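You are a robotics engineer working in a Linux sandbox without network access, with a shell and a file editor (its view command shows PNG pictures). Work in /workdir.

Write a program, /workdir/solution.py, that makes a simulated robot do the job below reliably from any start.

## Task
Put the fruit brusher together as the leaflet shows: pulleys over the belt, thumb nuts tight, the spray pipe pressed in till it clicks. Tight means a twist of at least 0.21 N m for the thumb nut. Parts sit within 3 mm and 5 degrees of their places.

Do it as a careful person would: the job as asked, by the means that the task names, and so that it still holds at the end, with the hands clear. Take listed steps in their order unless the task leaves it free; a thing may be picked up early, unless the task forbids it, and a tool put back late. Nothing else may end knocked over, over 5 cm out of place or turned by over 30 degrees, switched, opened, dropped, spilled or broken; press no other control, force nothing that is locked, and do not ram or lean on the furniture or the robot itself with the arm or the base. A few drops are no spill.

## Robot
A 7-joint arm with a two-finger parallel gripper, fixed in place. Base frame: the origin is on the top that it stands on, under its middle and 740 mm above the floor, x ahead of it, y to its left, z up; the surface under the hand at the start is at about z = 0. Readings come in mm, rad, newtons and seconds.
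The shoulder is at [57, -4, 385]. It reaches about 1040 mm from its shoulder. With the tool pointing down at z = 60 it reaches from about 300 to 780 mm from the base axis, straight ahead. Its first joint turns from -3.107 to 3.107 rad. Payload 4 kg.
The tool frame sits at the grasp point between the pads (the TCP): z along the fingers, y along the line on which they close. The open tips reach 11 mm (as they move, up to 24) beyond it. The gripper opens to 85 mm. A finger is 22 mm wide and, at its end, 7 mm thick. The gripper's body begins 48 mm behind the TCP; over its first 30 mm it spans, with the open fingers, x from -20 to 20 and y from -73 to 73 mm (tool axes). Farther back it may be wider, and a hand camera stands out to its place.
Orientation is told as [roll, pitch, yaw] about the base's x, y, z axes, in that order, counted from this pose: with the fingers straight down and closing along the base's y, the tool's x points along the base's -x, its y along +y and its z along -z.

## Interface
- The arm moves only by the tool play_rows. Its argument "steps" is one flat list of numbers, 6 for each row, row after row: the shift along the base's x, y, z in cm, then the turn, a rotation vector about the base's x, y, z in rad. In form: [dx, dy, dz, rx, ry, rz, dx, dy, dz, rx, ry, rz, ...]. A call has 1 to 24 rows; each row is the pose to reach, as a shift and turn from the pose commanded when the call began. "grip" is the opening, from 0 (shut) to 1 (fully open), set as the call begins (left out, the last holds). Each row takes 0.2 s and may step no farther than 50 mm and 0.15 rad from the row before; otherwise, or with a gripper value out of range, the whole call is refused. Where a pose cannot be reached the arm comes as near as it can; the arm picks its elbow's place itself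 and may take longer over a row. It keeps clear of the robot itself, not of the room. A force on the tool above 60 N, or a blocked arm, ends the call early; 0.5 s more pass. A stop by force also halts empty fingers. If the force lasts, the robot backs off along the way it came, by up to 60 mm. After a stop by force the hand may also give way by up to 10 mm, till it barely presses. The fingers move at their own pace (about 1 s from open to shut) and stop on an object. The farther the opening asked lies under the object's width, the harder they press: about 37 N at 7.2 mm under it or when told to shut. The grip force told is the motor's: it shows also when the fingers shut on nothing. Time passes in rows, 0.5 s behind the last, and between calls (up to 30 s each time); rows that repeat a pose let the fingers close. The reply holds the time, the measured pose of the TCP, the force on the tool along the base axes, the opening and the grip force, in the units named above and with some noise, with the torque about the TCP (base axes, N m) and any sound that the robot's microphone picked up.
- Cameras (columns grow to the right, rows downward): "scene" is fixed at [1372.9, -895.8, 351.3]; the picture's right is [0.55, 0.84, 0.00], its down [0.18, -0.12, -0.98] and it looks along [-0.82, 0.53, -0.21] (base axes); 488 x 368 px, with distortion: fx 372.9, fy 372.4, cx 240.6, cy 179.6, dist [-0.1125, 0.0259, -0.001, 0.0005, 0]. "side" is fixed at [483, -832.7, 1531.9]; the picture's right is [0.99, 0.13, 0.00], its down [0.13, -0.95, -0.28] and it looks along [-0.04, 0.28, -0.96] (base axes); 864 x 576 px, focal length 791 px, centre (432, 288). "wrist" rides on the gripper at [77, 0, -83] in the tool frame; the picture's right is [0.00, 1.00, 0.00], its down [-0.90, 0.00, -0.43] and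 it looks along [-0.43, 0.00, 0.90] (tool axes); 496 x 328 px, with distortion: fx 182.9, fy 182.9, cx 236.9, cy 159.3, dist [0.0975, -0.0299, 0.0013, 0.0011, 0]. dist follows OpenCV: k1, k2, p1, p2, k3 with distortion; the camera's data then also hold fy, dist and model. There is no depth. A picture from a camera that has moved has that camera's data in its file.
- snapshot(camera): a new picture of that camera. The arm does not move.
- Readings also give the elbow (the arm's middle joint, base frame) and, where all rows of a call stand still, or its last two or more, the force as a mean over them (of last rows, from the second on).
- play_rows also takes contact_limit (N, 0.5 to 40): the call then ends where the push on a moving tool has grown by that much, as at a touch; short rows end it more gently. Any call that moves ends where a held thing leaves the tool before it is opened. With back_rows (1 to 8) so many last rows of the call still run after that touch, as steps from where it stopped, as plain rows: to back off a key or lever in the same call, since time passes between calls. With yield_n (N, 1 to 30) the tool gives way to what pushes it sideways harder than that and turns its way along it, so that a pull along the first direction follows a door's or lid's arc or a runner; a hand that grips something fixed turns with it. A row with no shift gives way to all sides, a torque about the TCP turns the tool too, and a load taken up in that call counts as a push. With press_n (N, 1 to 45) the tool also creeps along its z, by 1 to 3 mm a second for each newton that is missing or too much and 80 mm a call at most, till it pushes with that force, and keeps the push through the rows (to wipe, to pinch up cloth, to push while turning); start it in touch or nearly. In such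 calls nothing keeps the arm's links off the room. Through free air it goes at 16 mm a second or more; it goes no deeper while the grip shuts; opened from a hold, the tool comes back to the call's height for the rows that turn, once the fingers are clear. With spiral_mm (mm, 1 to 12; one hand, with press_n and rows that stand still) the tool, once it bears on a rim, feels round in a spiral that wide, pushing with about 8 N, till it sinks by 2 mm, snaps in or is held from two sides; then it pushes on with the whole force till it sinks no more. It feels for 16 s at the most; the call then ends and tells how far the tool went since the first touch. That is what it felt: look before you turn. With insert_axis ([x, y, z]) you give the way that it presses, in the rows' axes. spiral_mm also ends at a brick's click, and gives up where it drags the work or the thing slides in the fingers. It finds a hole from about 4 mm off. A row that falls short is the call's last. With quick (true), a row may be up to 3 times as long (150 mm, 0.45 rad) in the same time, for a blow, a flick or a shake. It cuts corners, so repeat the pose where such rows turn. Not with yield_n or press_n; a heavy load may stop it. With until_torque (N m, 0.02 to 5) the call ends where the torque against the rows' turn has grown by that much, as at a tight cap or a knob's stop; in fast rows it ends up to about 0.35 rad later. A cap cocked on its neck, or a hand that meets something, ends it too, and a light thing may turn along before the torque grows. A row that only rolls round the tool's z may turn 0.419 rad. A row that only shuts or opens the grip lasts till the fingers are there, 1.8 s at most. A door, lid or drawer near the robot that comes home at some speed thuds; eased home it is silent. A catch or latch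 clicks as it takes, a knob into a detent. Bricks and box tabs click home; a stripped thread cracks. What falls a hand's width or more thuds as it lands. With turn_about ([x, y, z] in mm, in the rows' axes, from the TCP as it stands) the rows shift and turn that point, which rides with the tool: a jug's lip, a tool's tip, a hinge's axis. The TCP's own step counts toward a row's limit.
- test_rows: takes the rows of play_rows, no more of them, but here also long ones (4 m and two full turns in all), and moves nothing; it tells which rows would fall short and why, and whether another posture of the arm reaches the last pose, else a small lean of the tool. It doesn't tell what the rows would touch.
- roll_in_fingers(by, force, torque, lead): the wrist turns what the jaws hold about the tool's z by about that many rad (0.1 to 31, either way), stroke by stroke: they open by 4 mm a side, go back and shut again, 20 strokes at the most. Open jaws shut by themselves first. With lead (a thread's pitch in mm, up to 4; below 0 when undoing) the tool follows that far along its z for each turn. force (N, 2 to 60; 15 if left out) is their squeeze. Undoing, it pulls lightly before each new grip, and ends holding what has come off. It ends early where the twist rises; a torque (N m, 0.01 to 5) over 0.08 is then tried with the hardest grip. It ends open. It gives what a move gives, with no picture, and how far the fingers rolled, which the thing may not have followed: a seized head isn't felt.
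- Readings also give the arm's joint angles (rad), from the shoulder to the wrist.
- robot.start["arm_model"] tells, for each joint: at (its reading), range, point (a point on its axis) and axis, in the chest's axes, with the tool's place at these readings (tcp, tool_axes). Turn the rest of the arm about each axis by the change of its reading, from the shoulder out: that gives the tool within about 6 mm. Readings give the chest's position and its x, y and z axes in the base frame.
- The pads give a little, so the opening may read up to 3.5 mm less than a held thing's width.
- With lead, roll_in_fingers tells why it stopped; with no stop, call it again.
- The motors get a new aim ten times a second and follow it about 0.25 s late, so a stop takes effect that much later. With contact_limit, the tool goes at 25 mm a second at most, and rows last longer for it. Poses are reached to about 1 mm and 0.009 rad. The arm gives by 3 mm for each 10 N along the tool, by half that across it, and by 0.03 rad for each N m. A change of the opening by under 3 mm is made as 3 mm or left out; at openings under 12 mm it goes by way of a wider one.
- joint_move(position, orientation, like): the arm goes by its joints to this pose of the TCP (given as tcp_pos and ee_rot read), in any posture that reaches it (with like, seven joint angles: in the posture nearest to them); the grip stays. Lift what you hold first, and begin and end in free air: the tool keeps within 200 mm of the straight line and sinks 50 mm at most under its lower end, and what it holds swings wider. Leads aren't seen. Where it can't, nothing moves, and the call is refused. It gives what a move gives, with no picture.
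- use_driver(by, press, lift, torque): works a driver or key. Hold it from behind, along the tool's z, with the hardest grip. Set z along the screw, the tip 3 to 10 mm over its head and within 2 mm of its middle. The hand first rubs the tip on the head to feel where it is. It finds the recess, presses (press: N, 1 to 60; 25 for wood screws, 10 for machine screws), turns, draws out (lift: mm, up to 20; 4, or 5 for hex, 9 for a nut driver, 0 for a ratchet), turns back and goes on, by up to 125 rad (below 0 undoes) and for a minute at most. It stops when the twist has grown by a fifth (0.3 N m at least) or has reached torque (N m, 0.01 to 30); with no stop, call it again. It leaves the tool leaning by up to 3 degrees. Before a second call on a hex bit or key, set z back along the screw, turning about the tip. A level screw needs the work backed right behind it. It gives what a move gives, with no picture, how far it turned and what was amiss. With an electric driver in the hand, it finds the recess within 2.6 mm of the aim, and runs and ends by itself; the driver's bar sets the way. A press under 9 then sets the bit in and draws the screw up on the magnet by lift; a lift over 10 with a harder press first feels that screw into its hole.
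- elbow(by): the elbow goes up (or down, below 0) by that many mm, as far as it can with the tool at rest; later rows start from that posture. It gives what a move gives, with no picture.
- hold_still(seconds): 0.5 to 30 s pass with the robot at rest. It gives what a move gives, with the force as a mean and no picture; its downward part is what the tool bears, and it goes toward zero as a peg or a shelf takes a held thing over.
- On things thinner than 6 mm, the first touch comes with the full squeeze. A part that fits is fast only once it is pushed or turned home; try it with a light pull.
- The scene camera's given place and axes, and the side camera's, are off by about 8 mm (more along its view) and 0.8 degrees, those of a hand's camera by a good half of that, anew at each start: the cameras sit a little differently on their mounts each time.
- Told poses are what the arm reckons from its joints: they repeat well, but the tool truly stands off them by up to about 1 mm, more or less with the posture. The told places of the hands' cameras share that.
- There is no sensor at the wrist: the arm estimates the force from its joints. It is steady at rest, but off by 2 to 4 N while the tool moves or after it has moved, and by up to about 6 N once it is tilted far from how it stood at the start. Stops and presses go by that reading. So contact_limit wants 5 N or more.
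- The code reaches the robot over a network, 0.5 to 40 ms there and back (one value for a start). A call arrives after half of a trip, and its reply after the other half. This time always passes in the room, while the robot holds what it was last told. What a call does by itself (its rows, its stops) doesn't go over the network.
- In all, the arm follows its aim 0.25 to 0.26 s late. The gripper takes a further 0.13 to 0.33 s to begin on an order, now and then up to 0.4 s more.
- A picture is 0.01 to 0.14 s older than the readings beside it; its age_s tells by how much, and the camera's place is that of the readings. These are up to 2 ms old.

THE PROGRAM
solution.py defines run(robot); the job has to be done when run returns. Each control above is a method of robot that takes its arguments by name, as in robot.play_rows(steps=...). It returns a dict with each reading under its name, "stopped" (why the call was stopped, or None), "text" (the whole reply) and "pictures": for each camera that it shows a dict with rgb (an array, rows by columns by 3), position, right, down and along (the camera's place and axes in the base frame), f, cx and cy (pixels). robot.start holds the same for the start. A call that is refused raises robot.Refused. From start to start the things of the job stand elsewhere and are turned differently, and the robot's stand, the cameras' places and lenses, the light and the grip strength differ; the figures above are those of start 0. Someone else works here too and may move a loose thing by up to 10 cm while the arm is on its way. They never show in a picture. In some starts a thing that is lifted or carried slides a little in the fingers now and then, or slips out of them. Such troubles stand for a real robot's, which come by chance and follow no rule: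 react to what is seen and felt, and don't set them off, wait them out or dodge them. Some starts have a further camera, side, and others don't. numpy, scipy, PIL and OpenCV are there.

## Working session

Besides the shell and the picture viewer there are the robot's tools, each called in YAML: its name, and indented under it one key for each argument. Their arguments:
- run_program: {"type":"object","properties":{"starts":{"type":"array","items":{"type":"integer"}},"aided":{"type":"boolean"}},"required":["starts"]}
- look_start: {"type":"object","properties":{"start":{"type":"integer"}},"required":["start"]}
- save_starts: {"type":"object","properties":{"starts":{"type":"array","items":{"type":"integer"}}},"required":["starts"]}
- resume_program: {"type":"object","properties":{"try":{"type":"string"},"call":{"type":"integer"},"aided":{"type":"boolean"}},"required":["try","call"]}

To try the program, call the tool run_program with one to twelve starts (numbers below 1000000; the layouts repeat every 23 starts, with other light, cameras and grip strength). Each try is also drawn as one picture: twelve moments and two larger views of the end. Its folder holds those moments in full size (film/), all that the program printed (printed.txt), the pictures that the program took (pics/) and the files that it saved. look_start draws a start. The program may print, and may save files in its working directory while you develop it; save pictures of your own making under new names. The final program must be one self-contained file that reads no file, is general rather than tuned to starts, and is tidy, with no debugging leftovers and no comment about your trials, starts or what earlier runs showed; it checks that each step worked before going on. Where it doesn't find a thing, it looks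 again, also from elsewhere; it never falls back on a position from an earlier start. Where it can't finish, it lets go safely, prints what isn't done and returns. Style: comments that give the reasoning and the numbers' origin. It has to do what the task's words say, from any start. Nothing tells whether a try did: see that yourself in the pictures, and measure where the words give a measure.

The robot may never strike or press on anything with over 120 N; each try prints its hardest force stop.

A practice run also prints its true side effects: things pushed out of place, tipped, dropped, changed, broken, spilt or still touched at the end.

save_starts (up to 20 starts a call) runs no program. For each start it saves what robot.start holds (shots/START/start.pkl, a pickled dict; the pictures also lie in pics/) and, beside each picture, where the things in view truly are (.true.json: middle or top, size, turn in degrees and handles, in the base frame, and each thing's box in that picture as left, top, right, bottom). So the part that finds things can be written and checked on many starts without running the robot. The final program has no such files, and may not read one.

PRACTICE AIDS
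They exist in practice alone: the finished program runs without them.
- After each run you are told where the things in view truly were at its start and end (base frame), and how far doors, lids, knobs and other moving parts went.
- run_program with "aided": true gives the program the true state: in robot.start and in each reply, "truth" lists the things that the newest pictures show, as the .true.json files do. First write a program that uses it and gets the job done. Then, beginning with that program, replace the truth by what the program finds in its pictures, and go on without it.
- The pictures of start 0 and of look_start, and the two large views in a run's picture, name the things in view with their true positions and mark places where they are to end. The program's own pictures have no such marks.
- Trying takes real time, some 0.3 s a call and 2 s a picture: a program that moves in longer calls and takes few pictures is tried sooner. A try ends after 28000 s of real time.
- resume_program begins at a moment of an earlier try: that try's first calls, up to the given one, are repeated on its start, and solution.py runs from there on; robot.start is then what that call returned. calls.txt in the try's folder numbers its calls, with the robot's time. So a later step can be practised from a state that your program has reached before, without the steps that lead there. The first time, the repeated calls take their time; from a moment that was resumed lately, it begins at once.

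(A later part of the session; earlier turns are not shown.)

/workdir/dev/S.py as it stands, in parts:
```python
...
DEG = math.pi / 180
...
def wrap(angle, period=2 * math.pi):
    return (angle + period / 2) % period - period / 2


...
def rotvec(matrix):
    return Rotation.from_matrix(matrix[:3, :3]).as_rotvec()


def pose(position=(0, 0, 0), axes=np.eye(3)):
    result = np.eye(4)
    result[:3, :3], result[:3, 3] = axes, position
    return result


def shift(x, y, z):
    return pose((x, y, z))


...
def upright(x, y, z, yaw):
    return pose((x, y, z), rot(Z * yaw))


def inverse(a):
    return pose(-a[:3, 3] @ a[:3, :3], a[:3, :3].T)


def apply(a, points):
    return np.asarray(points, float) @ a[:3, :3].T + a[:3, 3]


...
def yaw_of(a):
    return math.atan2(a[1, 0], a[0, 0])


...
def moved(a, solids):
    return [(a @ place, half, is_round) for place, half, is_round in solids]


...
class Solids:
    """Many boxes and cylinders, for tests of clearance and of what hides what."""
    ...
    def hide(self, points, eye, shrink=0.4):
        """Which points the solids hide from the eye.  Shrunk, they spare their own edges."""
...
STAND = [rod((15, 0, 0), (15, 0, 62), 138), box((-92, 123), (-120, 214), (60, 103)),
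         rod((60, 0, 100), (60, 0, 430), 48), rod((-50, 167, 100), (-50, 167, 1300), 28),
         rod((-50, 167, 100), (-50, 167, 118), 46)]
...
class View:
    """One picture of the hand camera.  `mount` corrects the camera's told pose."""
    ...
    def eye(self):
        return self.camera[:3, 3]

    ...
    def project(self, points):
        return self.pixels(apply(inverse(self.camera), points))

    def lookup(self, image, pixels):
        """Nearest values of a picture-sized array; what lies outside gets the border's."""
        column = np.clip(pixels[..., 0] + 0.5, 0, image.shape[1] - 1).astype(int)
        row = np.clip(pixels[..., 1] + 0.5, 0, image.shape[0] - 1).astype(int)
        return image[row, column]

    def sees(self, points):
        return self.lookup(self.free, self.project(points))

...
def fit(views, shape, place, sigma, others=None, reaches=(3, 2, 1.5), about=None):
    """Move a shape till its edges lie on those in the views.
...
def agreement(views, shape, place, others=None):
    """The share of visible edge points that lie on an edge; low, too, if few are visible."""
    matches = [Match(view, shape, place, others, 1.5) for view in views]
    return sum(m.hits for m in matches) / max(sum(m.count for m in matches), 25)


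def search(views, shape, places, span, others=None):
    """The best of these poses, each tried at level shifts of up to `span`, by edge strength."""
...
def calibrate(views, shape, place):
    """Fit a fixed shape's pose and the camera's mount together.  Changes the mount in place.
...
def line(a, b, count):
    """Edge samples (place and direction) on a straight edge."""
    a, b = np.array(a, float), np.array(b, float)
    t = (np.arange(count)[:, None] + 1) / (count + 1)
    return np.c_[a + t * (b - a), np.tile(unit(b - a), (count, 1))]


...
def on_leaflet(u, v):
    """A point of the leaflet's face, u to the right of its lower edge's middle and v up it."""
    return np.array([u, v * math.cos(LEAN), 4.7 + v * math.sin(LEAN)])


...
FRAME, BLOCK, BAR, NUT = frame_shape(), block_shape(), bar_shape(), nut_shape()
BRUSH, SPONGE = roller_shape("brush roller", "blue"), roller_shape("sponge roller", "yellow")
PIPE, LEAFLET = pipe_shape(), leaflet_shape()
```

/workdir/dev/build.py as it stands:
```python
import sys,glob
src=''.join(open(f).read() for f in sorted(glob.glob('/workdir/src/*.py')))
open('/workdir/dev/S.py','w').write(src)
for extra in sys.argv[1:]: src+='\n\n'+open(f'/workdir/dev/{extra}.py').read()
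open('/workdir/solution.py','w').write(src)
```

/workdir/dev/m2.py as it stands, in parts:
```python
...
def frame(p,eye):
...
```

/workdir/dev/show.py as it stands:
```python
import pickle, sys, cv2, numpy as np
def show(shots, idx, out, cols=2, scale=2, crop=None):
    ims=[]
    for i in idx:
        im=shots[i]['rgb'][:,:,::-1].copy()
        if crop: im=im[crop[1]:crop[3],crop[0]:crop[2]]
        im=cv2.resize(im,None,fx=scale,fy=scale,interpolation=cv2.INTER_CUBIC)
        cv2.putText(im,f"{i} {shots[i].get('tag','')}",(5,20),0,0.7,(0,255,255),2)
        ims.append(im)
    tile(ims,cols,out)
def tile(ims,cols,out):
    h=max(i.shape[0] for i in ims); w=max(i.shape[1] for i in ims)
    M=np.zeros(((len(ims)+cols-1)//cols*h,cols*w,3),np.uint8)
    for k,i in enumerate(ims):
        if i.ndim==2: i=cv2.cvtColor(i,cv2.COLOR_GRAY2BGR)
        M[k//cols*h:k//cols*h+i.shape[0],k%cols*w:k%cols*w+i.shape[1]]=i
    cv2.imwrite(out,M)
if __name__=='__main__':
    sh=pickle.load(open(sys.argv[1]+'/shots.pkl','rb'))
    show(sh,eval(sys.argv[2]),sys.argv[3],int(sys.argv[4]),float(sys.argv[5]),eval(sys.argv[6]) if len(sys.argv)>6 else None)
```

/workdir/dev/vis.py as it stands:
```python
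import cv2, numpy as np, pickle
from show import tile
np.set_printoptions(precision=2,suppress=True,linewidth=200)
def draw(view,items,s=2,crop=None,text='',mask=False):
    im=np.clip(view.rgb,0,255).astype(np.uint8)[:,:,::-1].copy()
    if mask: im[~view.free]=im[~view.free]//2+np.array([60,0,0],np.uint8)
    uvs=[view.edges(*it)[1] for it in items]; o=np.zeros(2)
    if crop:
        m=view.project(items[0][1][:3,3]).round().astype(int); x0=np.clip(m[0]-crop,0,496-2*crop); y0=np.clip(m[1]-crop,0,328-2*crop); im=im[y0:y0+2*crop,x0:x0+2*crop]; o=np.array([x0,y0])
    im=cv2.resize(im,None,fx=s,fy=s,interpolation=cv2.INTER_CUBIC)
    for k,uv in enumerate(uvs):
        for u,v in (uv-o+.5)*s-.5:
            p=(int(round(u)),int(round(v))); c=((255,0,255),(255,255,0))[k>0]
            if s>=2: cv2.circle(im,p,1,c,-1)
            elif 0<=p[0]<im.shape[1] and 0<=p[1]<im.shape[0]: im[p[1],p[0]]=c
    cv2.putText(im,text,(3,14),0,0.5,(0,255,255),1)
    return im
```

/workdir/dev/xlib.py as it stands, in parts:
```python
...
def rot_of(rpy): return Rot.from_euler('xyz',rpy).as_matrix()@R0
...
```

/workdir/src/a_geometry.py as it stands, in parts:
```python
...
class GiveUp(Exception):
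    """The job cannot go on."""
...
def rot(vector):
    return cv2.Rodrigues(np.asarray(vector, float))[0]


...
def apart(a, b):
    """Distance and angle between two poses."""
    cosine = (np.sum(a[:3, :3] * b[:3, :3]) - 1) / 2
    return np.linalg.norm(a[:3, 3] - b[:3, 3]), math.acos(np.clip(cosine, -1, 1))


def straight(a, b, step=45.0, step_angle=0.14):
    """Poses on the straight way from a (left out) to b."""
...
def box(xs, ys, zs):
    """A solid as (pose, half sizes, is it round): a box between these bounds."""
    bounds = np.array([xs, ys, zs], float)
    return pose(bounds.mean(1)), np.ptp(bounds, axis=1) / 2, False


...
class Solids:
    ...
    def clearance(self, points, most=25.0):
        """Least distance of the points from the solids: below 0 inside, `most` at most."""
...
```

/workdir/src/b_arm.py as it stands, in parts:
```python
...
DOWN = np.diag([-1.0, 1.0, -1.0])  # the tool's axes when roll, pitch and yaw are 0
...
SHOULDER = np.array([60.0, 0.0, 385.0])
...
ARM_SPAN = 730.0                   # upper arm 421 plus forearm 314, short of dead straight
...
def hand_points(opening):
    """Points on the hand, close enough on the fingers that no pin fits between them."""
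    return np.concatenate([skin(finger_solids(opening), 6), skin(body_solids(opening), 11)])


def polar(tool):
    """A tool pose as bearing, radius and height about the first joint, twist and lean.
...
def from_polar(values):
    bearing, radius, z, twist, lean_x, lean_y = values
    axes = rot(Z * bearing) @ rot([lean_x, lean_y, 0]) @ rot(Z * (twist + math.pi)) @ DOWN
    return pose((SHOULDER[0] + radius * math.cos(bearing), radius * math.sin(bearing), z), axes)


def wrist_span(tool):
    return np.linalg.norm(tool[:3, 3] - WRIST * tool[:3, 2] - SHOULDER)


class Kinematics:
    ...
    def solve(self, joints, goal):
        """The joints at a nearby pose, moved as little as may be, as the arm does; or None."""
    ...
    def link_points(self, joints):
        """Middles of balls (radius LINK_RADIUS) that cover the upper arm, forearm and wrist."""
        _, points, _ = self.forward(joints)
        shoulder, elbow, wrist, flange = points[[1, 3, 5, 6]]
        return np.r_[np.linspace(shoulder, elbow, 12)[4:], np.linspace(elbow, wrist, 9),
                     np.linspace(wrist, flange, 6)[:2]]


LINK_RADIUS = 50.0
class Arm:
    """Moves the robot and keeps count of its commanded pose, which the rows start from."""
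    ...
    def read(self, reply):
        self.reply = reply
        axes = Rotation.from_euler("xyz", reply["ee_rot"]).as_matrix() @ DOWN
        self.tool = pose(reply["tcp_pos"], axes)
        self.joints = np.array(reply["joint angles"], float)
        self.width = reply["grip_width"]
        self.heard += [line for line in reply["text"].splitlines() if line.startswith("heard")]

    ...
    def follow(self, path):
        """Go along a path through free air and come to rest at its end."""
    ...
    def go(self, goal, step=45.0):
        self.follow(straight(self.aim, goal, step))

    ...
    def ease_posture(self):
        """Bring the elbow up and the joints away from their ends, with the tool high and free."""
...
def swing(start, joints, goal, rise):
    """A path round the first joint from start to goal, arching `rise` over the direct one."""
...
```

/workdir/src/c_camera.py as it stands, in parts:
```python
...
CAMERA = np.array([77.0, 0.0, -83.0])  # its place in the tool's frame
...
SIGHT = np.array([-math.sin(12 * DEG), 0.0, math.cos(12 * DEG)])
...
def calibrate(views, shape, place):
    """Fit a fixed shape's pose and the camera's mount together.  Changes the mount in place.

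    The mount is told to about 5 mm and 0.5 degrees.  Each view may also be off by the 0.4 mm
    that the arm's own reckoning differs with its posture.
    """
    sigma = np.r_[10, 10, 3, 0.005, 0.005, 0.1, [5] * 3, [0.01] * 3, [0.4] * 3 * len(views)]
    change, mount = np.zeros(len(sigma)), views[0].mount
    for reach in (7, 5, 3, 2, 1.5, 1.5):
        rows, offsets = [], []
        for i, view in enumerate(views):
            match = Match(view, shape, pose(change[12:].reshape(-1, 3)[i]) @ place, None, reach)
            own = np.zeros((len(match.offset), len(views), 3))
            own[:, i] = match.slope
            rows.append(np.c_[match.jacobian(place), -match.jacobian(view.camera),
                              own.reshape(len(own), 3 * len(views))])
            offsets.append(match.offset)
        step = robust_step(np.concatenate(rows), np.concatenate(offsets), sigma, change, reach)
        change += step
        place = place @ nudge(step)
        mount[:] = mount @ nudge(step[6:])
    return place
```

View /workdir/v/a.png

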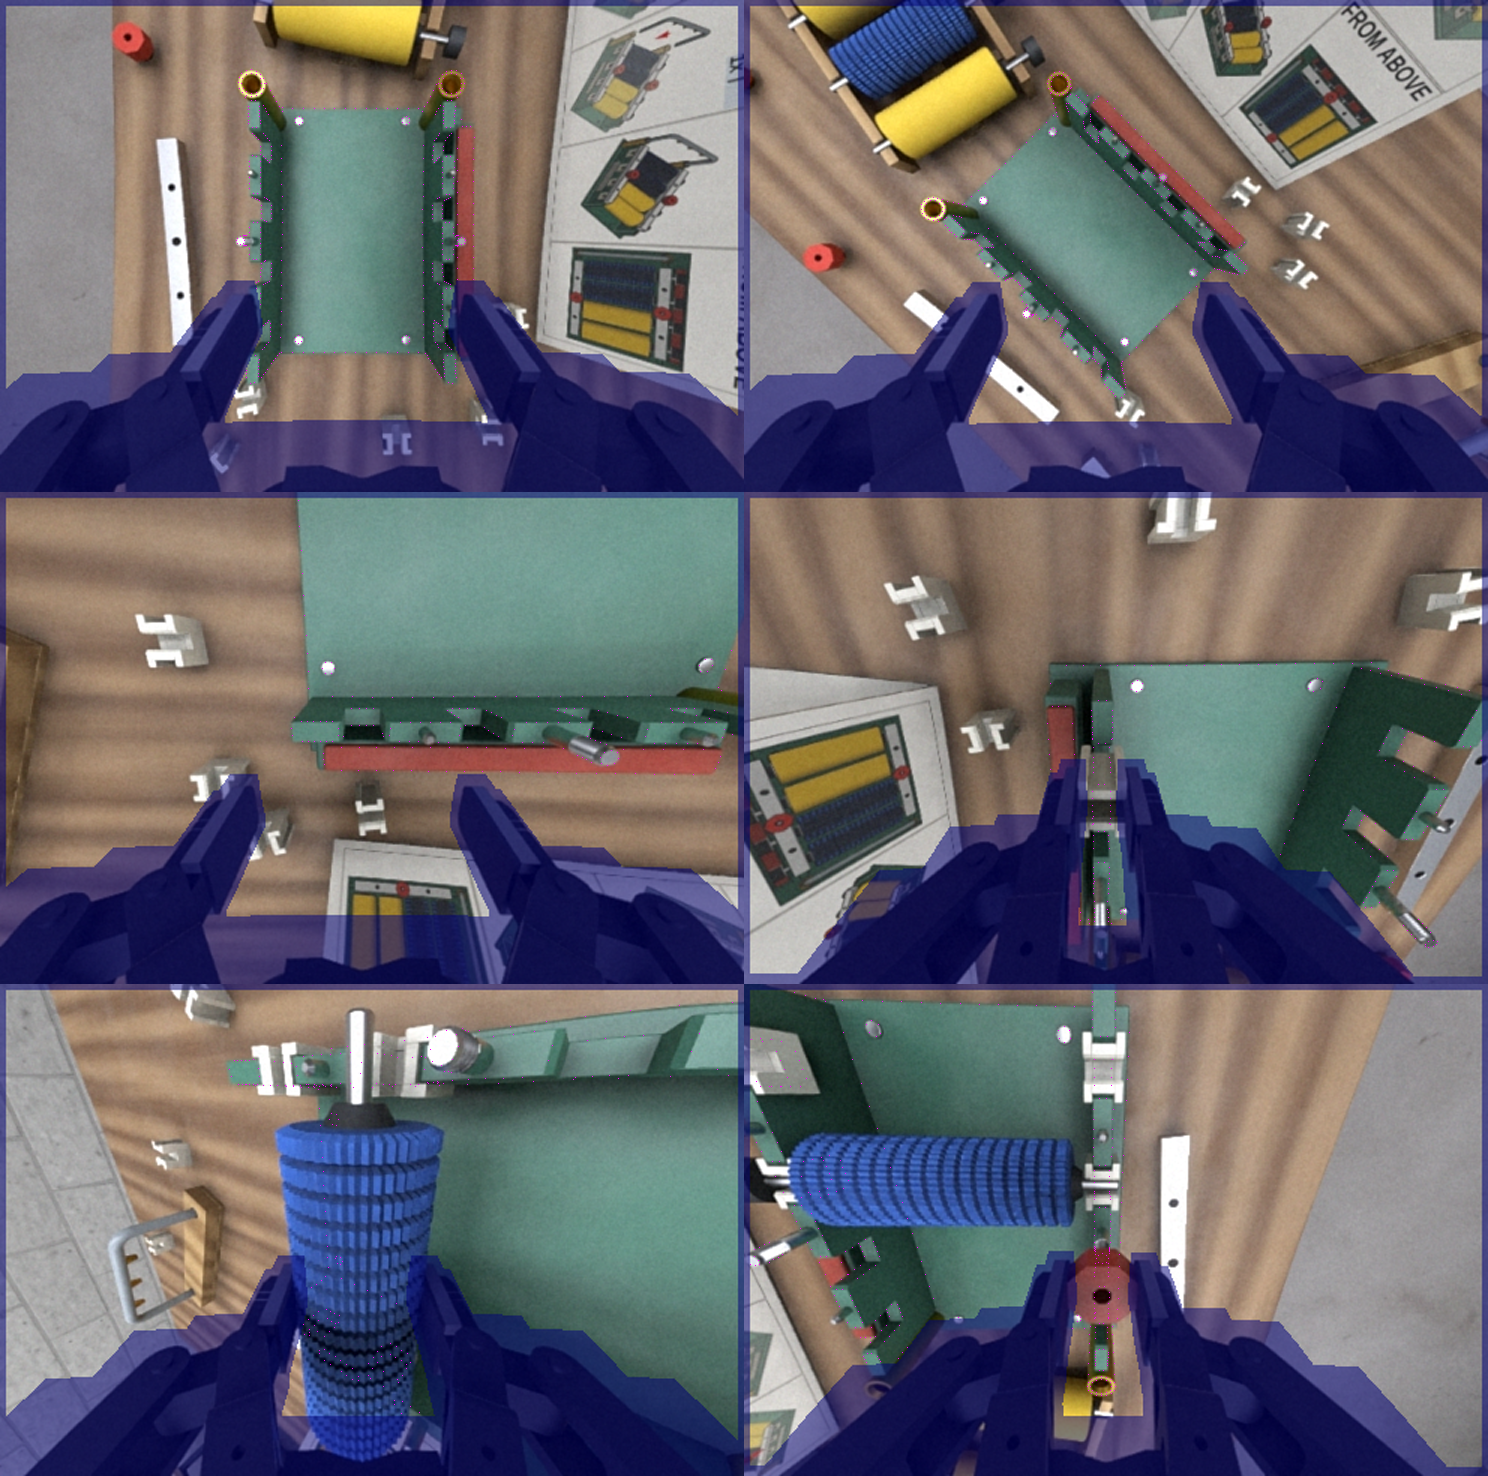

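```bash
cd /workdir/src
cat > e_finding.py <<'E'


# ----------------------------------------------------------------------- finding things

CELL = 2.5  # mm per cell of a top view: about one pixel from the survey's height


def ramp(value, low, high):
    return np.clip((value - low) / (high - low), 0, 1)


@functools.lru_cache(maxsize=64)
def colour_map(view, colour):
    """How much each pixel has of a colour, 0 to 1.  Ratios make it blind to brightness."""
    r, g, b = np.moveaxis(np.log(cv2.GaussianBlur(view.rgb, (0, 0), 0.6) + 8), -1, 0)
    green = ramp(g - r, 0.06, 0.2) * ramp(g - b, -0.1, 0.03)
    if colour == "green":
        return green
    if colour == "blue":
        return ramp(b - r, 0.3, 0.6) * ramp(b - g, 0.15, 0.35)
    if colour == "red":
        return ramp((r - g) - 1.3 * (g - b), 0.08, 0.3)
    if colour == "yellow":
        return ramp((g - b) - 1.5 * (r - g), 0.15, 0.45)
    # Pale is whatever is less orange than this picture's wood, which cancels a colour cast.
    wooden = view.free & (r - b > 0.27) & (r - g > 0.1) & (g - b > 0.1) & (r - b < 1) & (g > 3.9)
    if wooden.sum() < 500:
        return np.zeros_like(r)
    warmth, light = np.median((r - b)[wooden]), np.median(g[wooden])
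    return (ramp(warmth - (r - b), 0.1, 0.3) * ramp(g - light, -0.7, -0.35)
            * ramp(warmth - (r - b), 1.0, 0.8) * (1 - green))


def top_view(views, colour, origin, xs, ys, height, known=None, backdrop=None):
    """A level slice through the room: in each cell, how far the views agree on the colour.

    A thing shows at its true place from every side only in a slice through it.  Views count
    by their sharpness, and not where `known` solids hide the cell or `backdrop` is behind it.
    Gives the slice and the pose of its first cell.
    """
    corner = origin @ shift(xs[0], ys[0], height)
    size = round((xs[1] - xs[0]) / CELL), round((ys[1] - ys[0]) / CELL)
    columns, rows = np.meshgrid(np.arange(size[0]), np.arange(size[1]))
    cells = apply(corner, np.stack([columns, rows, 0 * rows], -1) * CELL)
    coarse = cells[1::4, 1::4]
    total, weights = np.zeros(rows.shape, np.float32), np.zeros(rows.shape, np.float32)
    for view in views:
        rays = coarse - view.eye
        weight = (300 / np.linalg.norm(rays, axis=-1)) ** 3 * view.sees(coarse)
        seen = weight > 0
        if known is not None:
            weight[seen] *= ~known.hide(coarse[seen], view.eye)
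        if backdrop is not None:
            beyond = view.eye + rays[seen] * view.eye[2] / max(view.eye[2] - corner[2, 3], 1)
            weight[seen] *= ~backdrop.hide(beyond, view.eye)
        pixels = view.project(cells).astype(np.float32)
        weight = cv2.resize(weight.astype(np.float32), size) * view.lookup(view.free, pixels)
        total += weight * cv2.remap(colour_map(view, colour), pixels, None, cv2.INTER_LINEAR)
        weights += weight
    return total / (weights + 0.01), corner


def patches(image, corner, size, rim, least, most):
    """Poses of up to `most` patches of this length and width that stand out from their rim."""
    height, width = image.shape
    inner = tuple(2 * round(s / CELL / 2) + 1 for s in size)
    outer = tuple(s + 2 * round(rim / CELL) for s in inner)
    share = inner[0] * inner[1] / (outer[0] * outer[1])
    side = math.ceil(math.hypot(height, width))
    best, best_yaw = np.zeros_like(image), np.zeros_like(image)
    # Turn in steps that move the patch's ends by a third of its width; a square needs none.
    count = 1 if size[0] == size[1] else max(12, math.ceil(math.pi * size[0] / size[1] * 1.5))
    for yaw in np.arange(count) * math.pi / count:
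        warp = cv2.getRotationMatrix2D((width / 2, height / 2), yaw / DEG, 1)
        warp[:, 2] += (side - width) / 2, (side - height) / 2
        turned = cv2.warpAffine(image, warp, (side, side))
        score = (cv2.blur(turned, inner) - cv2.blur(turned, outer)) / (1 - share)
        score = cv2.warpAffine(score, warp, (width, height), flags=cv2.WARP_INVERSE_MAP | 1)
        best_yaw[score > best] = yaw
        best = np.maximum(best, score)
    found = []
    while len(found) < most and best.max() > least:
        row, column = map(int, np.unravel_index(best.argmax(), best.shape))
        yaw = float(best_yaw[row, column])
        found.append(corner @ upright(column * CELL, row * CELL, 0, yaw))
        around = ((column, row), (inner[0] + min(inner), inner[1] + min(inner)), yaw / DEG)
        cv2.fillConvexPoly(best, cv2.boxPoints(around).round().astype(np.int32), 0)
    return found


LEVEL = (5, 5, 0.3, 1e-4, 1e-4, 0.2)  # freedom of a thing that stands on the table


def best_views(views, point, count, others=None):
    """The nearest few views in which the point and its surroundings are in plain sight."""
    probes = point + 12 * np.array([X, -X, Y, -Y, 0 * Z])

    def plain(view):
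        seen = view.sees(probes)
        if others is not None:
            seen &= ~others.hide(probes, view.eye)
        return seen.sum() >= 4

    nearest = sorted(views, key=lambda view: np.linalg.norm(view.eye - point))
    return list(itertools.islice(filter(plain, nearest), count))


def find_frame(views):
    """The frame's pose, or None.  Its green gives a place, its edges must then bear it out."""
    image, corner = top_view(views, "green", np.eye(4), (-400, 1000), (-950, 950), 25)
    for patch in patches(image, corner, (260, 200), 50, 0.3, 3):
        near = best_views(views, patch[:3, 3], 2)
        if not near:
            continue
        places = [patch @ upright(0, 0, -25, (quarter * 90 + k * 3) * DEG)
                  for quarter in range(4) for k in range(-4, 5)]
        place, _ = search(near, FRAME, places, 40)
        place, share = fit(near, FRAME, place, (9, 9, 5, 0.01, 0.01, 0.1), reaches=(5, 3, 2, 1.5))
        # The frame is nearly alike from both ends; only the belt settles which is which.
        belt = apply(place, line((-100, 110, 50), (100, 110, 50), 20)[:, :3])
        red = max(view.lookup(colour_map(view, "red"), view.project(belt)).mean() for view in near)
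        if share > 0.5 and red > 0.25:
            return place
    return None


def find_leaflet(views, frame):
    """The leaflet's pose, or None.  It stands somewhere behind the belt and faces the frame."""
    known = Solids(moved(frame, FRAME.solids) + STAND)
    image, corner = top_view(views, "pale", frame, (-480, 400), (100, 420), 8, known)
    best = 0.4, None
    for patch in patches(image, corner, (410, 50), 25, 0.12, 4):
        yaw = wrap(yaw_of(inverse(frame) @ patch), math.pi)
        x, y, _ = apply(inverse(frame), patch[:3, 3])
        places = [frame @ upright(x, y, 0, yaw + k * DEG) @ shift(0, -25, 0) for k in range(-5, 6)]
        place, _ = search(views, LEAFLET, places, 35, known)
        place, share = fit(views, LEAFLET, place, (9, 9, 0.5, 0.01, 1e-3, 0.1), known, (5, 3, 2, 1.5))
        if share > best[0]:
            best = share, place
    return best[1]


def read_leaflet(views, leaflet, others):
    """The rollers in their order from the sockets on, or None if that is not plain to see.

    The last panel shows the brusher from above with the sockets on the left; the rollers are
    four stripes 19 mm apart in it.
    """
    stripes = [apply(leaflet, [on_leaflet(127.5 + 19 * k + du, v) for du in (-3, 0, 3)
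                               for v in range(48, 78, 6)]) for k in range(4)]
    for view in best_views(views, stripes[2][7], 3, others):
        if not view.sees(np.concatenate(stripes)).all():
            continue
        colours = [view.lookup(view.rgb, view.project(stripe)).mean(0) + 8 for stripe in stripes]
        warmth = np.array([math.log(r / b) for r, _, b in colours])
        if (warmth > 0.5).sum() == 2 and (warmth < 0.1).sum() == 2:
            return [SPONGE if w > 0.5 else BRUSH for w in warmth]
    return None
E
cd ../dev; python build.py; cat > t2.py <<'E'
from S import *
from vis import *
from xlib import rot_of
import time
ims=[]
for s in (2,12,14,15,22):
    sh=pickle.load(open(f'../runs/008_start{s}/shots.pkl','rb')); mount=np.eye(4)
    V=[View(a,pose(a['tcp'],rot_of(a['rot'])),85,mount) for a in sh if a['cam']=='wrist' and 'tcp' in a]
    t=time.time(); one=[find_frame([v]) is not None for v in V[:5]]; print(s,one,time.time()-t)
    F=find_frame(V[1:4]); 
    if F is None: continue
    F=calibrate(best_views(V,F[:3,3],5),FRAME,F); t=time.time(); L=find_leaflet(V[1:4],F); print(F[:3,3],yaw_of(F)/DEG,mount[:3,3],rotvec(mount)*1000,time.time()-t)
    if L is None: print('no leaflet'); continue
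    l=inverse(F)@L; print(l[:3,3],yaw_of(l)/DEG,agreement(V,LEAFLET,L),[r.name for r in read_leaflet(V,L,None) or []])
    v=V[2]; ims+=[draw(v,[(FRAME,F),(LEAFLET,L)],s=1)]+[(np.dstack([colour_map(v,'blue'),colour_map(v,'green'),colour_map(v,'red')])*255+colour_map(v,'yellow')[...,None]*[0,200,200]).clip(0,255).astype(np.uint8),(colour_map(v,'pale')*255).astype(np.uint8)]
tile(ims,3,'../v/a.png')
E
python t2.py
```

```text
2 [False, True, True, True, False] 1.6140358448028564
[491.52  89.58  -2.59] 45.03619605979434 [-3.24 -3.95 -4.97] [-6.28 -3.38  4.22] 0.258685827255249
[ 12.89 198.12   1.25] -1.6417107739507868 0.9312977099236641 ['brush roller', 'brush roller', 'sponge roller', 'sponge roller']
12 [False, False, True, True, True] 1.457547903060913
[440.61 334.6   -6.58] 179.92568457163682 [ 2.05 -2.28 -0.56] [ 0.29 -8.94 -6.86] 0.2149670124053955
[-116.18  205.03    1.33] -6.029088879537571 0.7343173431734318 ['brush roller', 'brush roller', 'sponge roller', 'sponge roller']
14 [False, True, True, True, True] 1.8285961151123047
[562.92  90.78  -4.03] 45.185221075329885 [ 2.19 -0.56  0.74] [5.48 7.43 0.94] 0.23614025115966797
[ 57.37 202.78   0.55] 4.293736246457696 0.6065934065934065 ['brush roller', 'brush roller', 'sponge roller', 'sponge roller']
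15 [False, True, True, True, True] 1.624739646911621
[562.58 159.74  -3.5 ] 45.0835770870096 [-0.99  0.52 -2.66] [-5.6  -5.55 -4.13] 0.2243185043334961
[-68.35 201.06   1.03] -4.128666447691858 0.944206008583691 ['brush roller', 'brush roller', 'sponge roller', 'sponge roller']
22 [False, True, True, True, False] 1.425849199295044
[419.46  17.07 -13.51] 45.00347131555441 [ 4.77 -2.94 -1.02] [-1.   -1.42 -3.38] 0.23780202865600586
[117.08 219.58   0.96] 4.072169062014329 0.8937007874015748 ['brush roller', 'brush roller', 'sponge roller', 'sponge roller']
```

View /workdir/v/a.png

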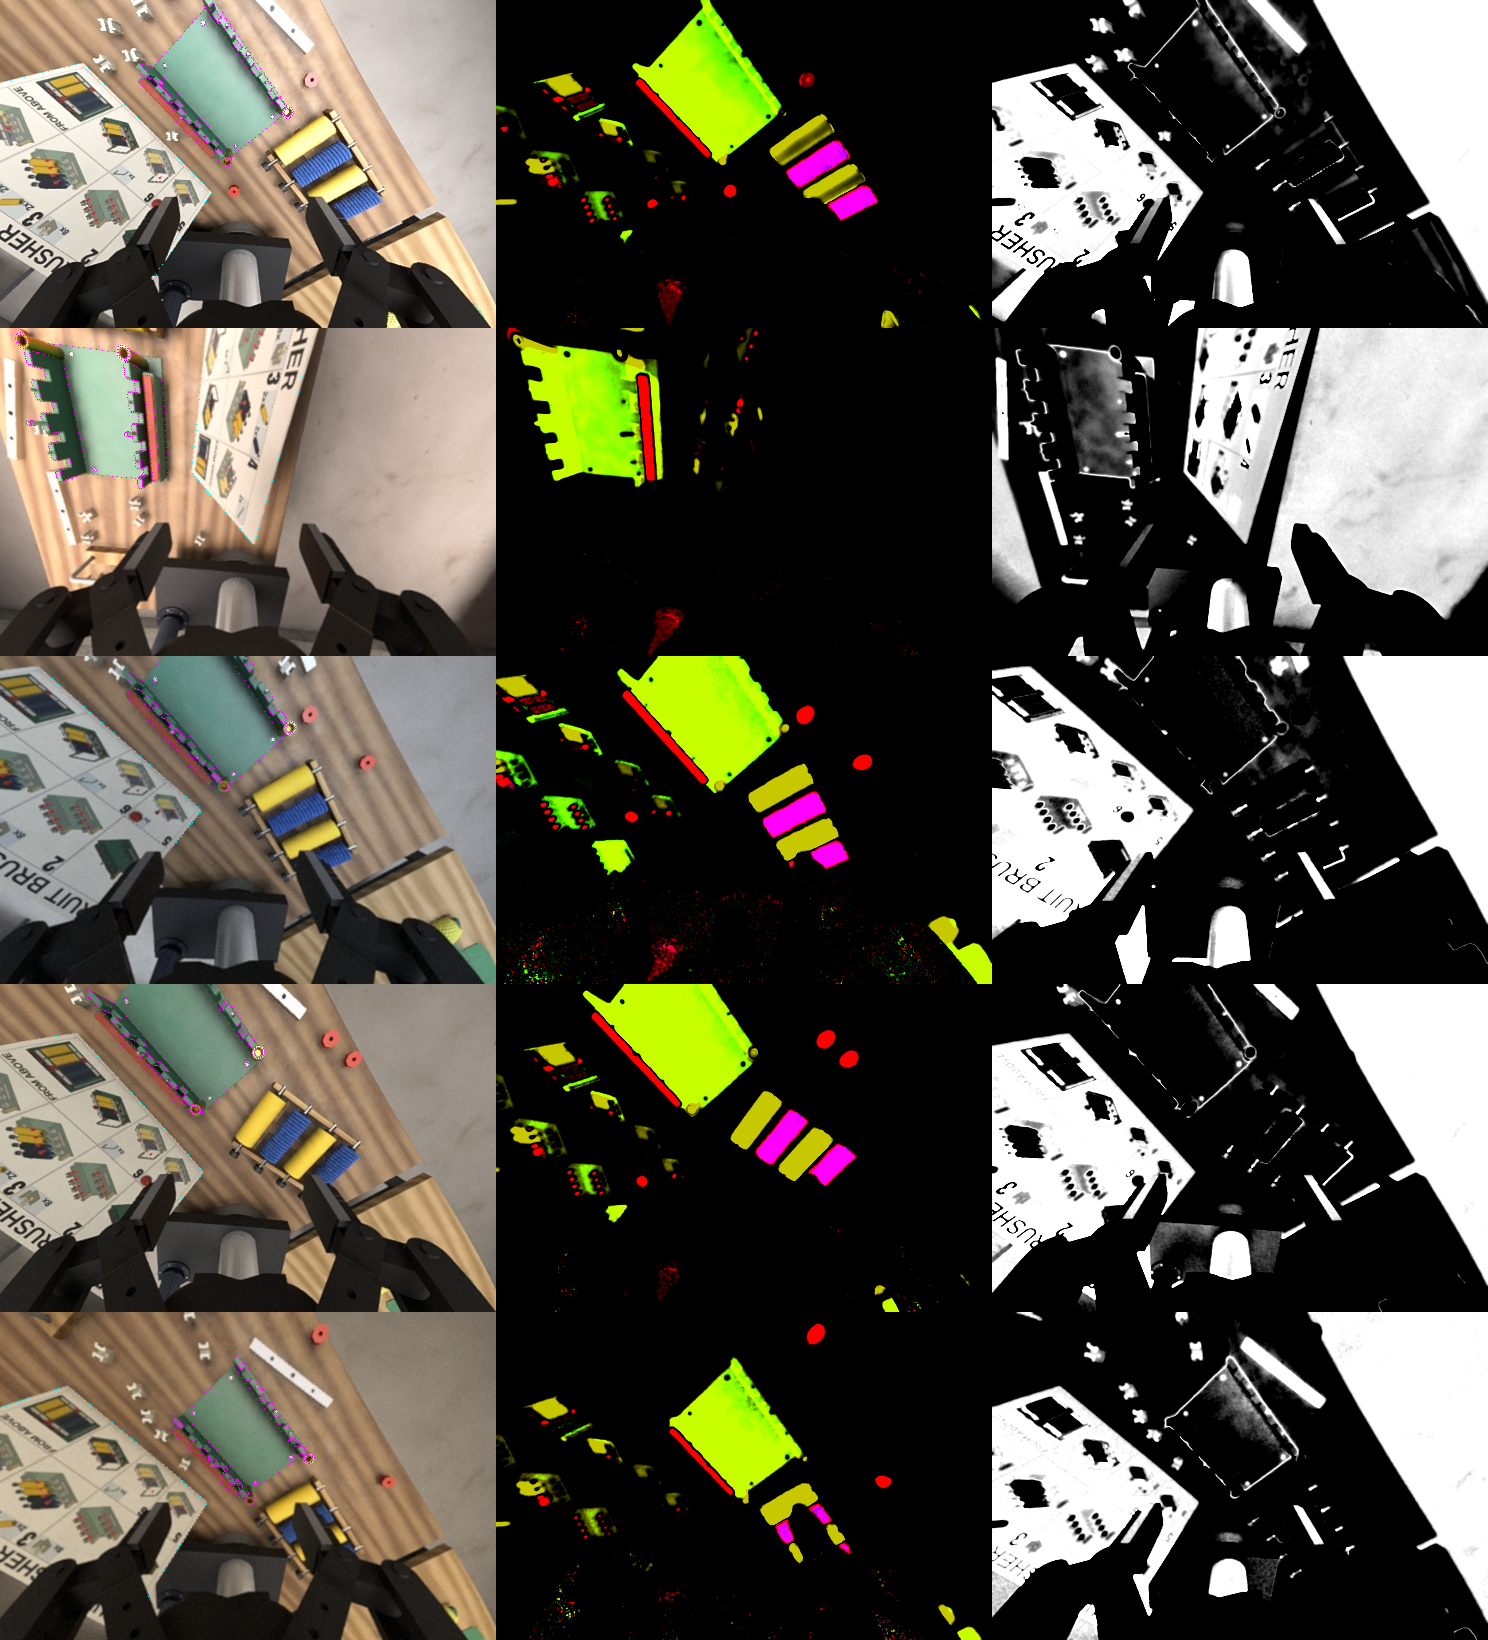

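```bash
cd /workdir/src
python - <<'E'
import re
s=open('e_finding.py').read()
s=s.replace("return ramp((r - g) - 1.3 * (g - b), 0.08, 0.3)","return ramp((r - g) - 1.3 * (g - b), 0.08, 0.3) * ramp(r - b, 0.1, 0.3)")
s=s.replace("""        if share > 0.5 and red > 0.25:
            return place""","""        if share > 0.5 and red > 0.25:
            return upright(place[0, 3], place[1, 3], 0, yaw_of(place))""")
open('e_finding.py','w').write(s)
s=open('c_camera.py').read()
s=s.replace("sigma = np.r_[10, 10, 3, 0.005","sigma = np.r_[10, 10, 1, 0.005")
open('c_camera.py','w').write(s)
E
cat > f_planning.py <<'E'


# ----------------------------------------------------------------------------- planning

TABLE = [box((-1500, 1500), (-1500, 1500), (-50, 0))]
ROOM = 20.0  # clearance on the way between two places; the arm lags and cuts corners


class Load:
    """What sweeps through the room with the tool: the hand, and a part in it if there is one."""

    def __init__(self, opening, shape=None, grip=None):
        self.hand = hand_points(round(opening))
        self.all = self.hand
        if shape is not None:
            self.all = np.r_[self.hand, apply(inverse(grip), shape.points)]


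def in_reach(tool):
    """The wrist must be within the arm's span, and not so near that the elbow is at its end."""
    return 275 < wrist_span(tool) < ARM_SPAN


def trace(kinematics, joints, path, obstacles):
    """The joints at the path's end, or None if the arm cannot follow it with its links clear."""
    for tool in path:
        joints = kinematics.solve(joints, tool)
        if joints is None:
            return None
        if obstacles.clearance(kinematics.link_points(joints), 60) < LINK_RADIUS + 5:
            return None
    return joints


def route(kinematics, start, joints, goal, load, obstacles):
    """The lowest free path from start to goal and the joints at its end, or None."""
    ends = [(tool, obstacles.clearance(apply(tool, load.all))) for tool in (start, goal)]

    def free(tool):
        # Near an end the path need not have more room than that end has.
        need = min([ROOM] + [gap - 0.5 + 0.1 * apart(tool, end)[0] for end, gap in ends])
        return obstacles.clearance(apply(tool, load.all), ROOM) >= need

    for rise in (0, 1, 25, 50, 80, 120, 170, 230, 300):
        path = swing(start, joints, goal, rise)
        if not all(map(in_reach, path[1:])):
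            continue
        steps = (straight(a, b, 24, 0.08) for a, b in zip([start] + path, path))
        if all(map(free, itertools.chain.from_iterable(steps))):
            arrived = trace(kinematics, joints, path, obstacles)
            if arrived is not None:
                return path, arrived
    return None


def viewpoints(target, distance, twist=0.0, outward=12 * DEG, sideways=0.0):
    """Tool poses that show the target from this distance, nearest to the wished-for first."""
    bearing = polar(pose(target, DOWN))[0]
    changes = itertools.product(range(-50, 51, 10), (0, -20, 20), (0, -50, 50))
    for lean, side, spin in sorted(changes, key=lambda c: abs(c[0]) + 1.2 * abs(c[1]) + abs(c[2])):
        tool = from_polar([bearing, 0, 0, wrap(twist + spin * DEG), sideways + side * DEG,
                           -outward - lean * DEG])
        tool[:3, 3] = target - tool[:3, :3] @ (CAMERA + distance * SIGHT)
        if in_reach(tool):
            yield tool
E
cat > g_job.py <<'E'


# ------------------------------------------------------------------------------ the job

class Job:

    def __init__(self, robot):
        self.robot, self.arm = robot, Arm(robot)
        self.mount = np.eye(4)
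        self.views = []
        self.frame = self.leaflet = self.order = None
        self.things = []

    # Looking

    def look(self):
        picture = self.robot.snapshot(camera="wrist")["pictures"]["wrist"]
        view = View(picture, self.arm.tool, self.arm.width, self.mount)
        self.views.append(view)
        return view

    def obstacles(self, height=0.0):
        """All that is known to stand in the way, and with `height` all that is lower."""
        solids = STAND + moved(shift(0, 0, height), TABLE)
        if self.frame is not None:
            solids = solids + moved(self.frame, FRAME.room)
        if self.leaflet is not None:
            solids = solids + moved(self.leaflet, LEAFLET.room)
        return Solids(solids)

    def look_at(self, target, distance, **wishes):
        """A view of the target, or None if the camera cannot get there."""
        # The leaflet is 265 high, and nothing else over 110.
        obstacles = self.obstacles(265 if self.leaflet is None else 110)
        load = Load(self.arm.width)
        for tool in viewpoints(target, distance, **wishes):
            if obstacles.clearance(apply(tool, load.all)) < ROOM:
                continue
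            way = route(self.arm.kinematics, self.arm.aim, self.arm.joints, tool, load, obstacles)
            if way:
                try:
                    self.arm.follow(way[0])
                except Setback:
                    continue
                return self.look()
        return None

    def survey(self):
        arm = self.arm
        arm.go(pose((0, 0, max(0, 390 - arm.aim[2, 3]))) @ arm.aim)
        if arm.joints[1] < 0 or abs(arm.joints[2]) > 1.3:
            arm.ease_posture()
        for bearing in (0, -45, 45, -90, 90):
            self.look_at(SHOULDER * X + 480 * rot(Z * bearing * DEG) @ X, 470)
            self.frame = find_frame(self.views[-3:])
            if self.frame is not None:
                break
        else:
            raise GiveUp("the frame was not found")
        for x in (0, -150, 150):
            self.look_at(apply(self.frame, (x, 130, 0)), 450)
            self.leaflet = find_leaflet(self.views, self.frame)
            if self.leaflet is not None:
                break
        else:
            raise GiveUp("the leaflet was not found")
        # Views from well apart in turn and lean tell the mount's errors from the frame's.
        middle = apply(self.frame, (0, 0, 40))
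        for twist, outward, sideways in ((0, 35, 0), (130, 0, 15), (0, -10, 0), (-130, 0, -15)):
            self.look_at(middle, 250, twist=twist * DEG, outward=outward * DEG,
                         sideways=sideways * DEG)
        self.frame = calibrate(self.views, FRAME, self.frame)
        for x, y in ((-200, 60), (-440, 60), (-440, -170), (-200, -190), (50, -190), (290, -170),
                     (520, -150), (520, 90), (290, 110), (100, 150)):
            self.look_at(apply(self.frame, (x, y, 0)), 320)
E
cat > ../dev/rec.py <<'E'
# development recorder
import pickle, time
SHOTS, CALLS = [], []
_init = View.__init__
def _view(self, picture, tool, opening, mount):
    _init(self, picture, tool, opening, mount)
    p = dict(picture); p['rgb'] = cv2.imencode('.png', np.asarray(p['rgb'], np.uint8))[1]
    self.index = len(SHOTS); SHOTS.append((p, tool, opening, len(CALLS)))
View.__init__ = _view
_play = Arm.play
def _play2(self, path, **o):
    w = _play(self, path, **o)
    CALLS.append(dict(t=self.reply['time_s'], n=len(path), o=o, why=w, goal=path[-1], tool=self.tool, q=self.joints, w=self.width, f=self.reply['wrist_force'], cpu=time.process_time()))
    return w
Arm.play = _play2
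def dump(job, **more):
    pickle.dump(dict(shots=SHOTS, calls=CALLS, mount=job.mount, frame=job.frame, leaflet=job.leaflet, start={k: v for k, v in job.robot.start.items() if k != 'pictures'}, **more), open('rec.pkl', 'wb'))
E
cat > ../dev/r_survey.py <<'E'
def run(robot):
    job = Job(robot)
    try:
        job.survey()
        print(len(job.views), np.round(job.frame[:3,3],1), np.round(job.mount[:3,3],1), round(time.process_time()), [c['why'] for c in CALLS if c['why']])
    finally:
        dump(job)
E
cd ../dev; python build.py rec r_survey
```

```text
(no output)
```

run_program:
  starts: [14,12]

```text
start 14: the program ran to its end; ended at 51 s after 35 calls; force stops 0; side effects: none; picture: runs/013_start14/film.png
truly, at the start (base frame, mm): bearing block middle [601.0, 269.0, 15.0], turned -36.0 degrees; bearing block middle [637.0, -52.0, 15.0], turned -129.0 degrees; bearing block middle [759.0, 224.0, 15.0], turned -131.0 degrees; bearing block middle [702.0, 28.0, 15.0], turned -137.0 degrees; bearing block middle [940.0, 367.0, 15.0], turned -150.0 degrees; bearing block middle [655.0, 240.0, 15.0], turned 80.0 degrees; bearing block middle [781.0, 161.0, 15.0], turned -171.0 degrees; bearing block middle [623.0, 316.0, 15.0], turned 124.0 degrees; brush roller middle [333.0, -122.0, 33.0], turned 36.0 degrees; brush roller middle [207.0, -214.0, 33.0], turned 36.0 degrees; sponge roller middle [396.0, -77.0, 33.0], turned 36.0 degrees; sponge roller middle [270.0, -168.0, 33.0], turned 36.0 degrees; clamp bar middle [727.0, -39.0, 8.0], turned -144.0 degrees; clamp bar middle [913.0, 208.0, 8.0], turned -141.0 degrees; thumb nut middle [561.0, -117.0, 12.0], turned 142.0 degrees; thumb nut middle [473.0, -268.0, 12.0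], turned -155.0 degrees
truly, at the end (base frame, mm): bearing block middle [601.0, 269.0, 15.0], turned -36.0 degrees; bearing block middle [637.0, -52.0, 15.0], turned -129.0 degrees; bearing block middle [759.0, 224.0, 15.0], turned -131.0 degrees; bearing block middle [702.0, 28.0, 15.0], turned -137.0 degrees; bearing block middle [940.0, 367.0, 15.0], turned -150.0 degrees; bearing block middle [655.0, 240.0, 15.0], turned 80.0 degrees; bearing block middle [781.0, 161.0, 15.0], turned -171.0 degrees; bearing block middle [623.0, 316.0, 15.0], turned 124.0 degrees; brush roller middle [333.0, -122.0, 33.0], turned 36.0 degrees; brush roller middle [207.0, -214.0, 33.0], turned 36.0 degrees; sponge roller middle [396.0, -77.0, 33.0], turned 36.0 degrees; sponge roller middle [270.0, -168.0, 33.0], turned 36.0 degrees; clamp bar middle [727.0, -39.0, 8.0], turned -144.0 degrees; clamp bar middle [913.0, 208.0, 8.0], turned -141.0 degrees; thumb nut middle [561.0, -117.0, 12.0], turned 142.0 degrees; thumb nut middle [473.0, -268.0, 12.0], turned -155.0 degrees
16 [5.595e+02 9.490e+01 2.000e-01] [-2.1  2.5 -1.9] 2 []

start 12: the program ran to its end; ended at 44 s after 34 calls; force stops 0; side effects: none; picture: runs/013_start12/film.png
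truly, at the start (base frame, mm): bearing block middle [199.0, 425.0, 15.0], turned -153.0 degrees; bearing block middle [248.0, 295.0, 15.0], turned -175.0 degrees; bearing block middle [127.0, 433.0, 15.0], turned 0.0 degrees; bearing block middle [201.0, 286.0, 15.0], turned 143.0 degrees; bearing block middle [-31.0, 425.0, 15.0], turned 164.0 degrees; bearing block middle [152.0, 119.0, 15.0], turned 150.0 degrees; bearing block middle [417.0, 477.0, 15.0], turned 86.0 degrees; bearing block middle [-30.0, 240.0, 15.0], turned 18.0 degrees; brush roller middle [727.0, 284.0, 33.0], turned 178.0 degrees; brush roller middle [883.0, 278.0, 33.0], turned 178.0 degrees; sponge roller middle [650.0, 287.0, 33.0], turned 178.0 degrees; sponge roller middle [805.0, 281.0, 33.0], turned 178.0 degrees; clamp bar middle [446.0, 545.0, 8.0], turned 165.0 degrees; clamp bar middle [206.0, 488.0, 8.0], turned -177.0 degrees; thumb nut middle [676.0, 472.0, 12.0], turned 124.0 degrees; thumb nut middle [592.0, 481.0, 12.0], turned -67.0 degrees
truly, at the end (base frame, mm): bearing block middle [199.0, 425.0, 15.0], turned -153.0 degrees; bearing block middle [248.0, 295.0, 15.0], turned -175.0 degrees; bearing block middle [127.0, 433.0, 15.0], turned 0.0 degrees; bearing block middle [201.0, 286.0, 15.0], turned 143.0 degrees; bearing block middle [-31.0, 425.0, 15.0], turned 164.0 degrees; bearing block middle [152.0, 119.0, 15.0], turned 150.0 degrees; bearing block middle [417.0, 477.0, 15.0], turned 86.0 degrees; bearing block middle [-30.0, 240.0, 15.0], turned 18.0 degrees; brush roller middle [727.0, 284.0, 33.0], turned 178.0 degrees; brush roller middle [883.0, 278.0, 33.0], turned 178.0 degrees; sponge roller middle [650.0, 287.0, 33.0], turned 178.0 degrees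; sponge roller middle [805.0, 281.0, 33.0], turned 178.0 degrees; clamp bar middle [446.0, 545.0, 8.0], turned 165.0 degrees; clamp bar middle [206.0, 488.0, 8.0], turned -177.0 degrees; thumb nut middle [676.0, 472.0, 12.0], turned 124.0 degrees; thumb nut middle [592.0, 481.0, 12.0], turned -67.0 degrees
16 [440.5 333.8  -0.7] [ 2.8 -1.  -5.5] 1 []
```

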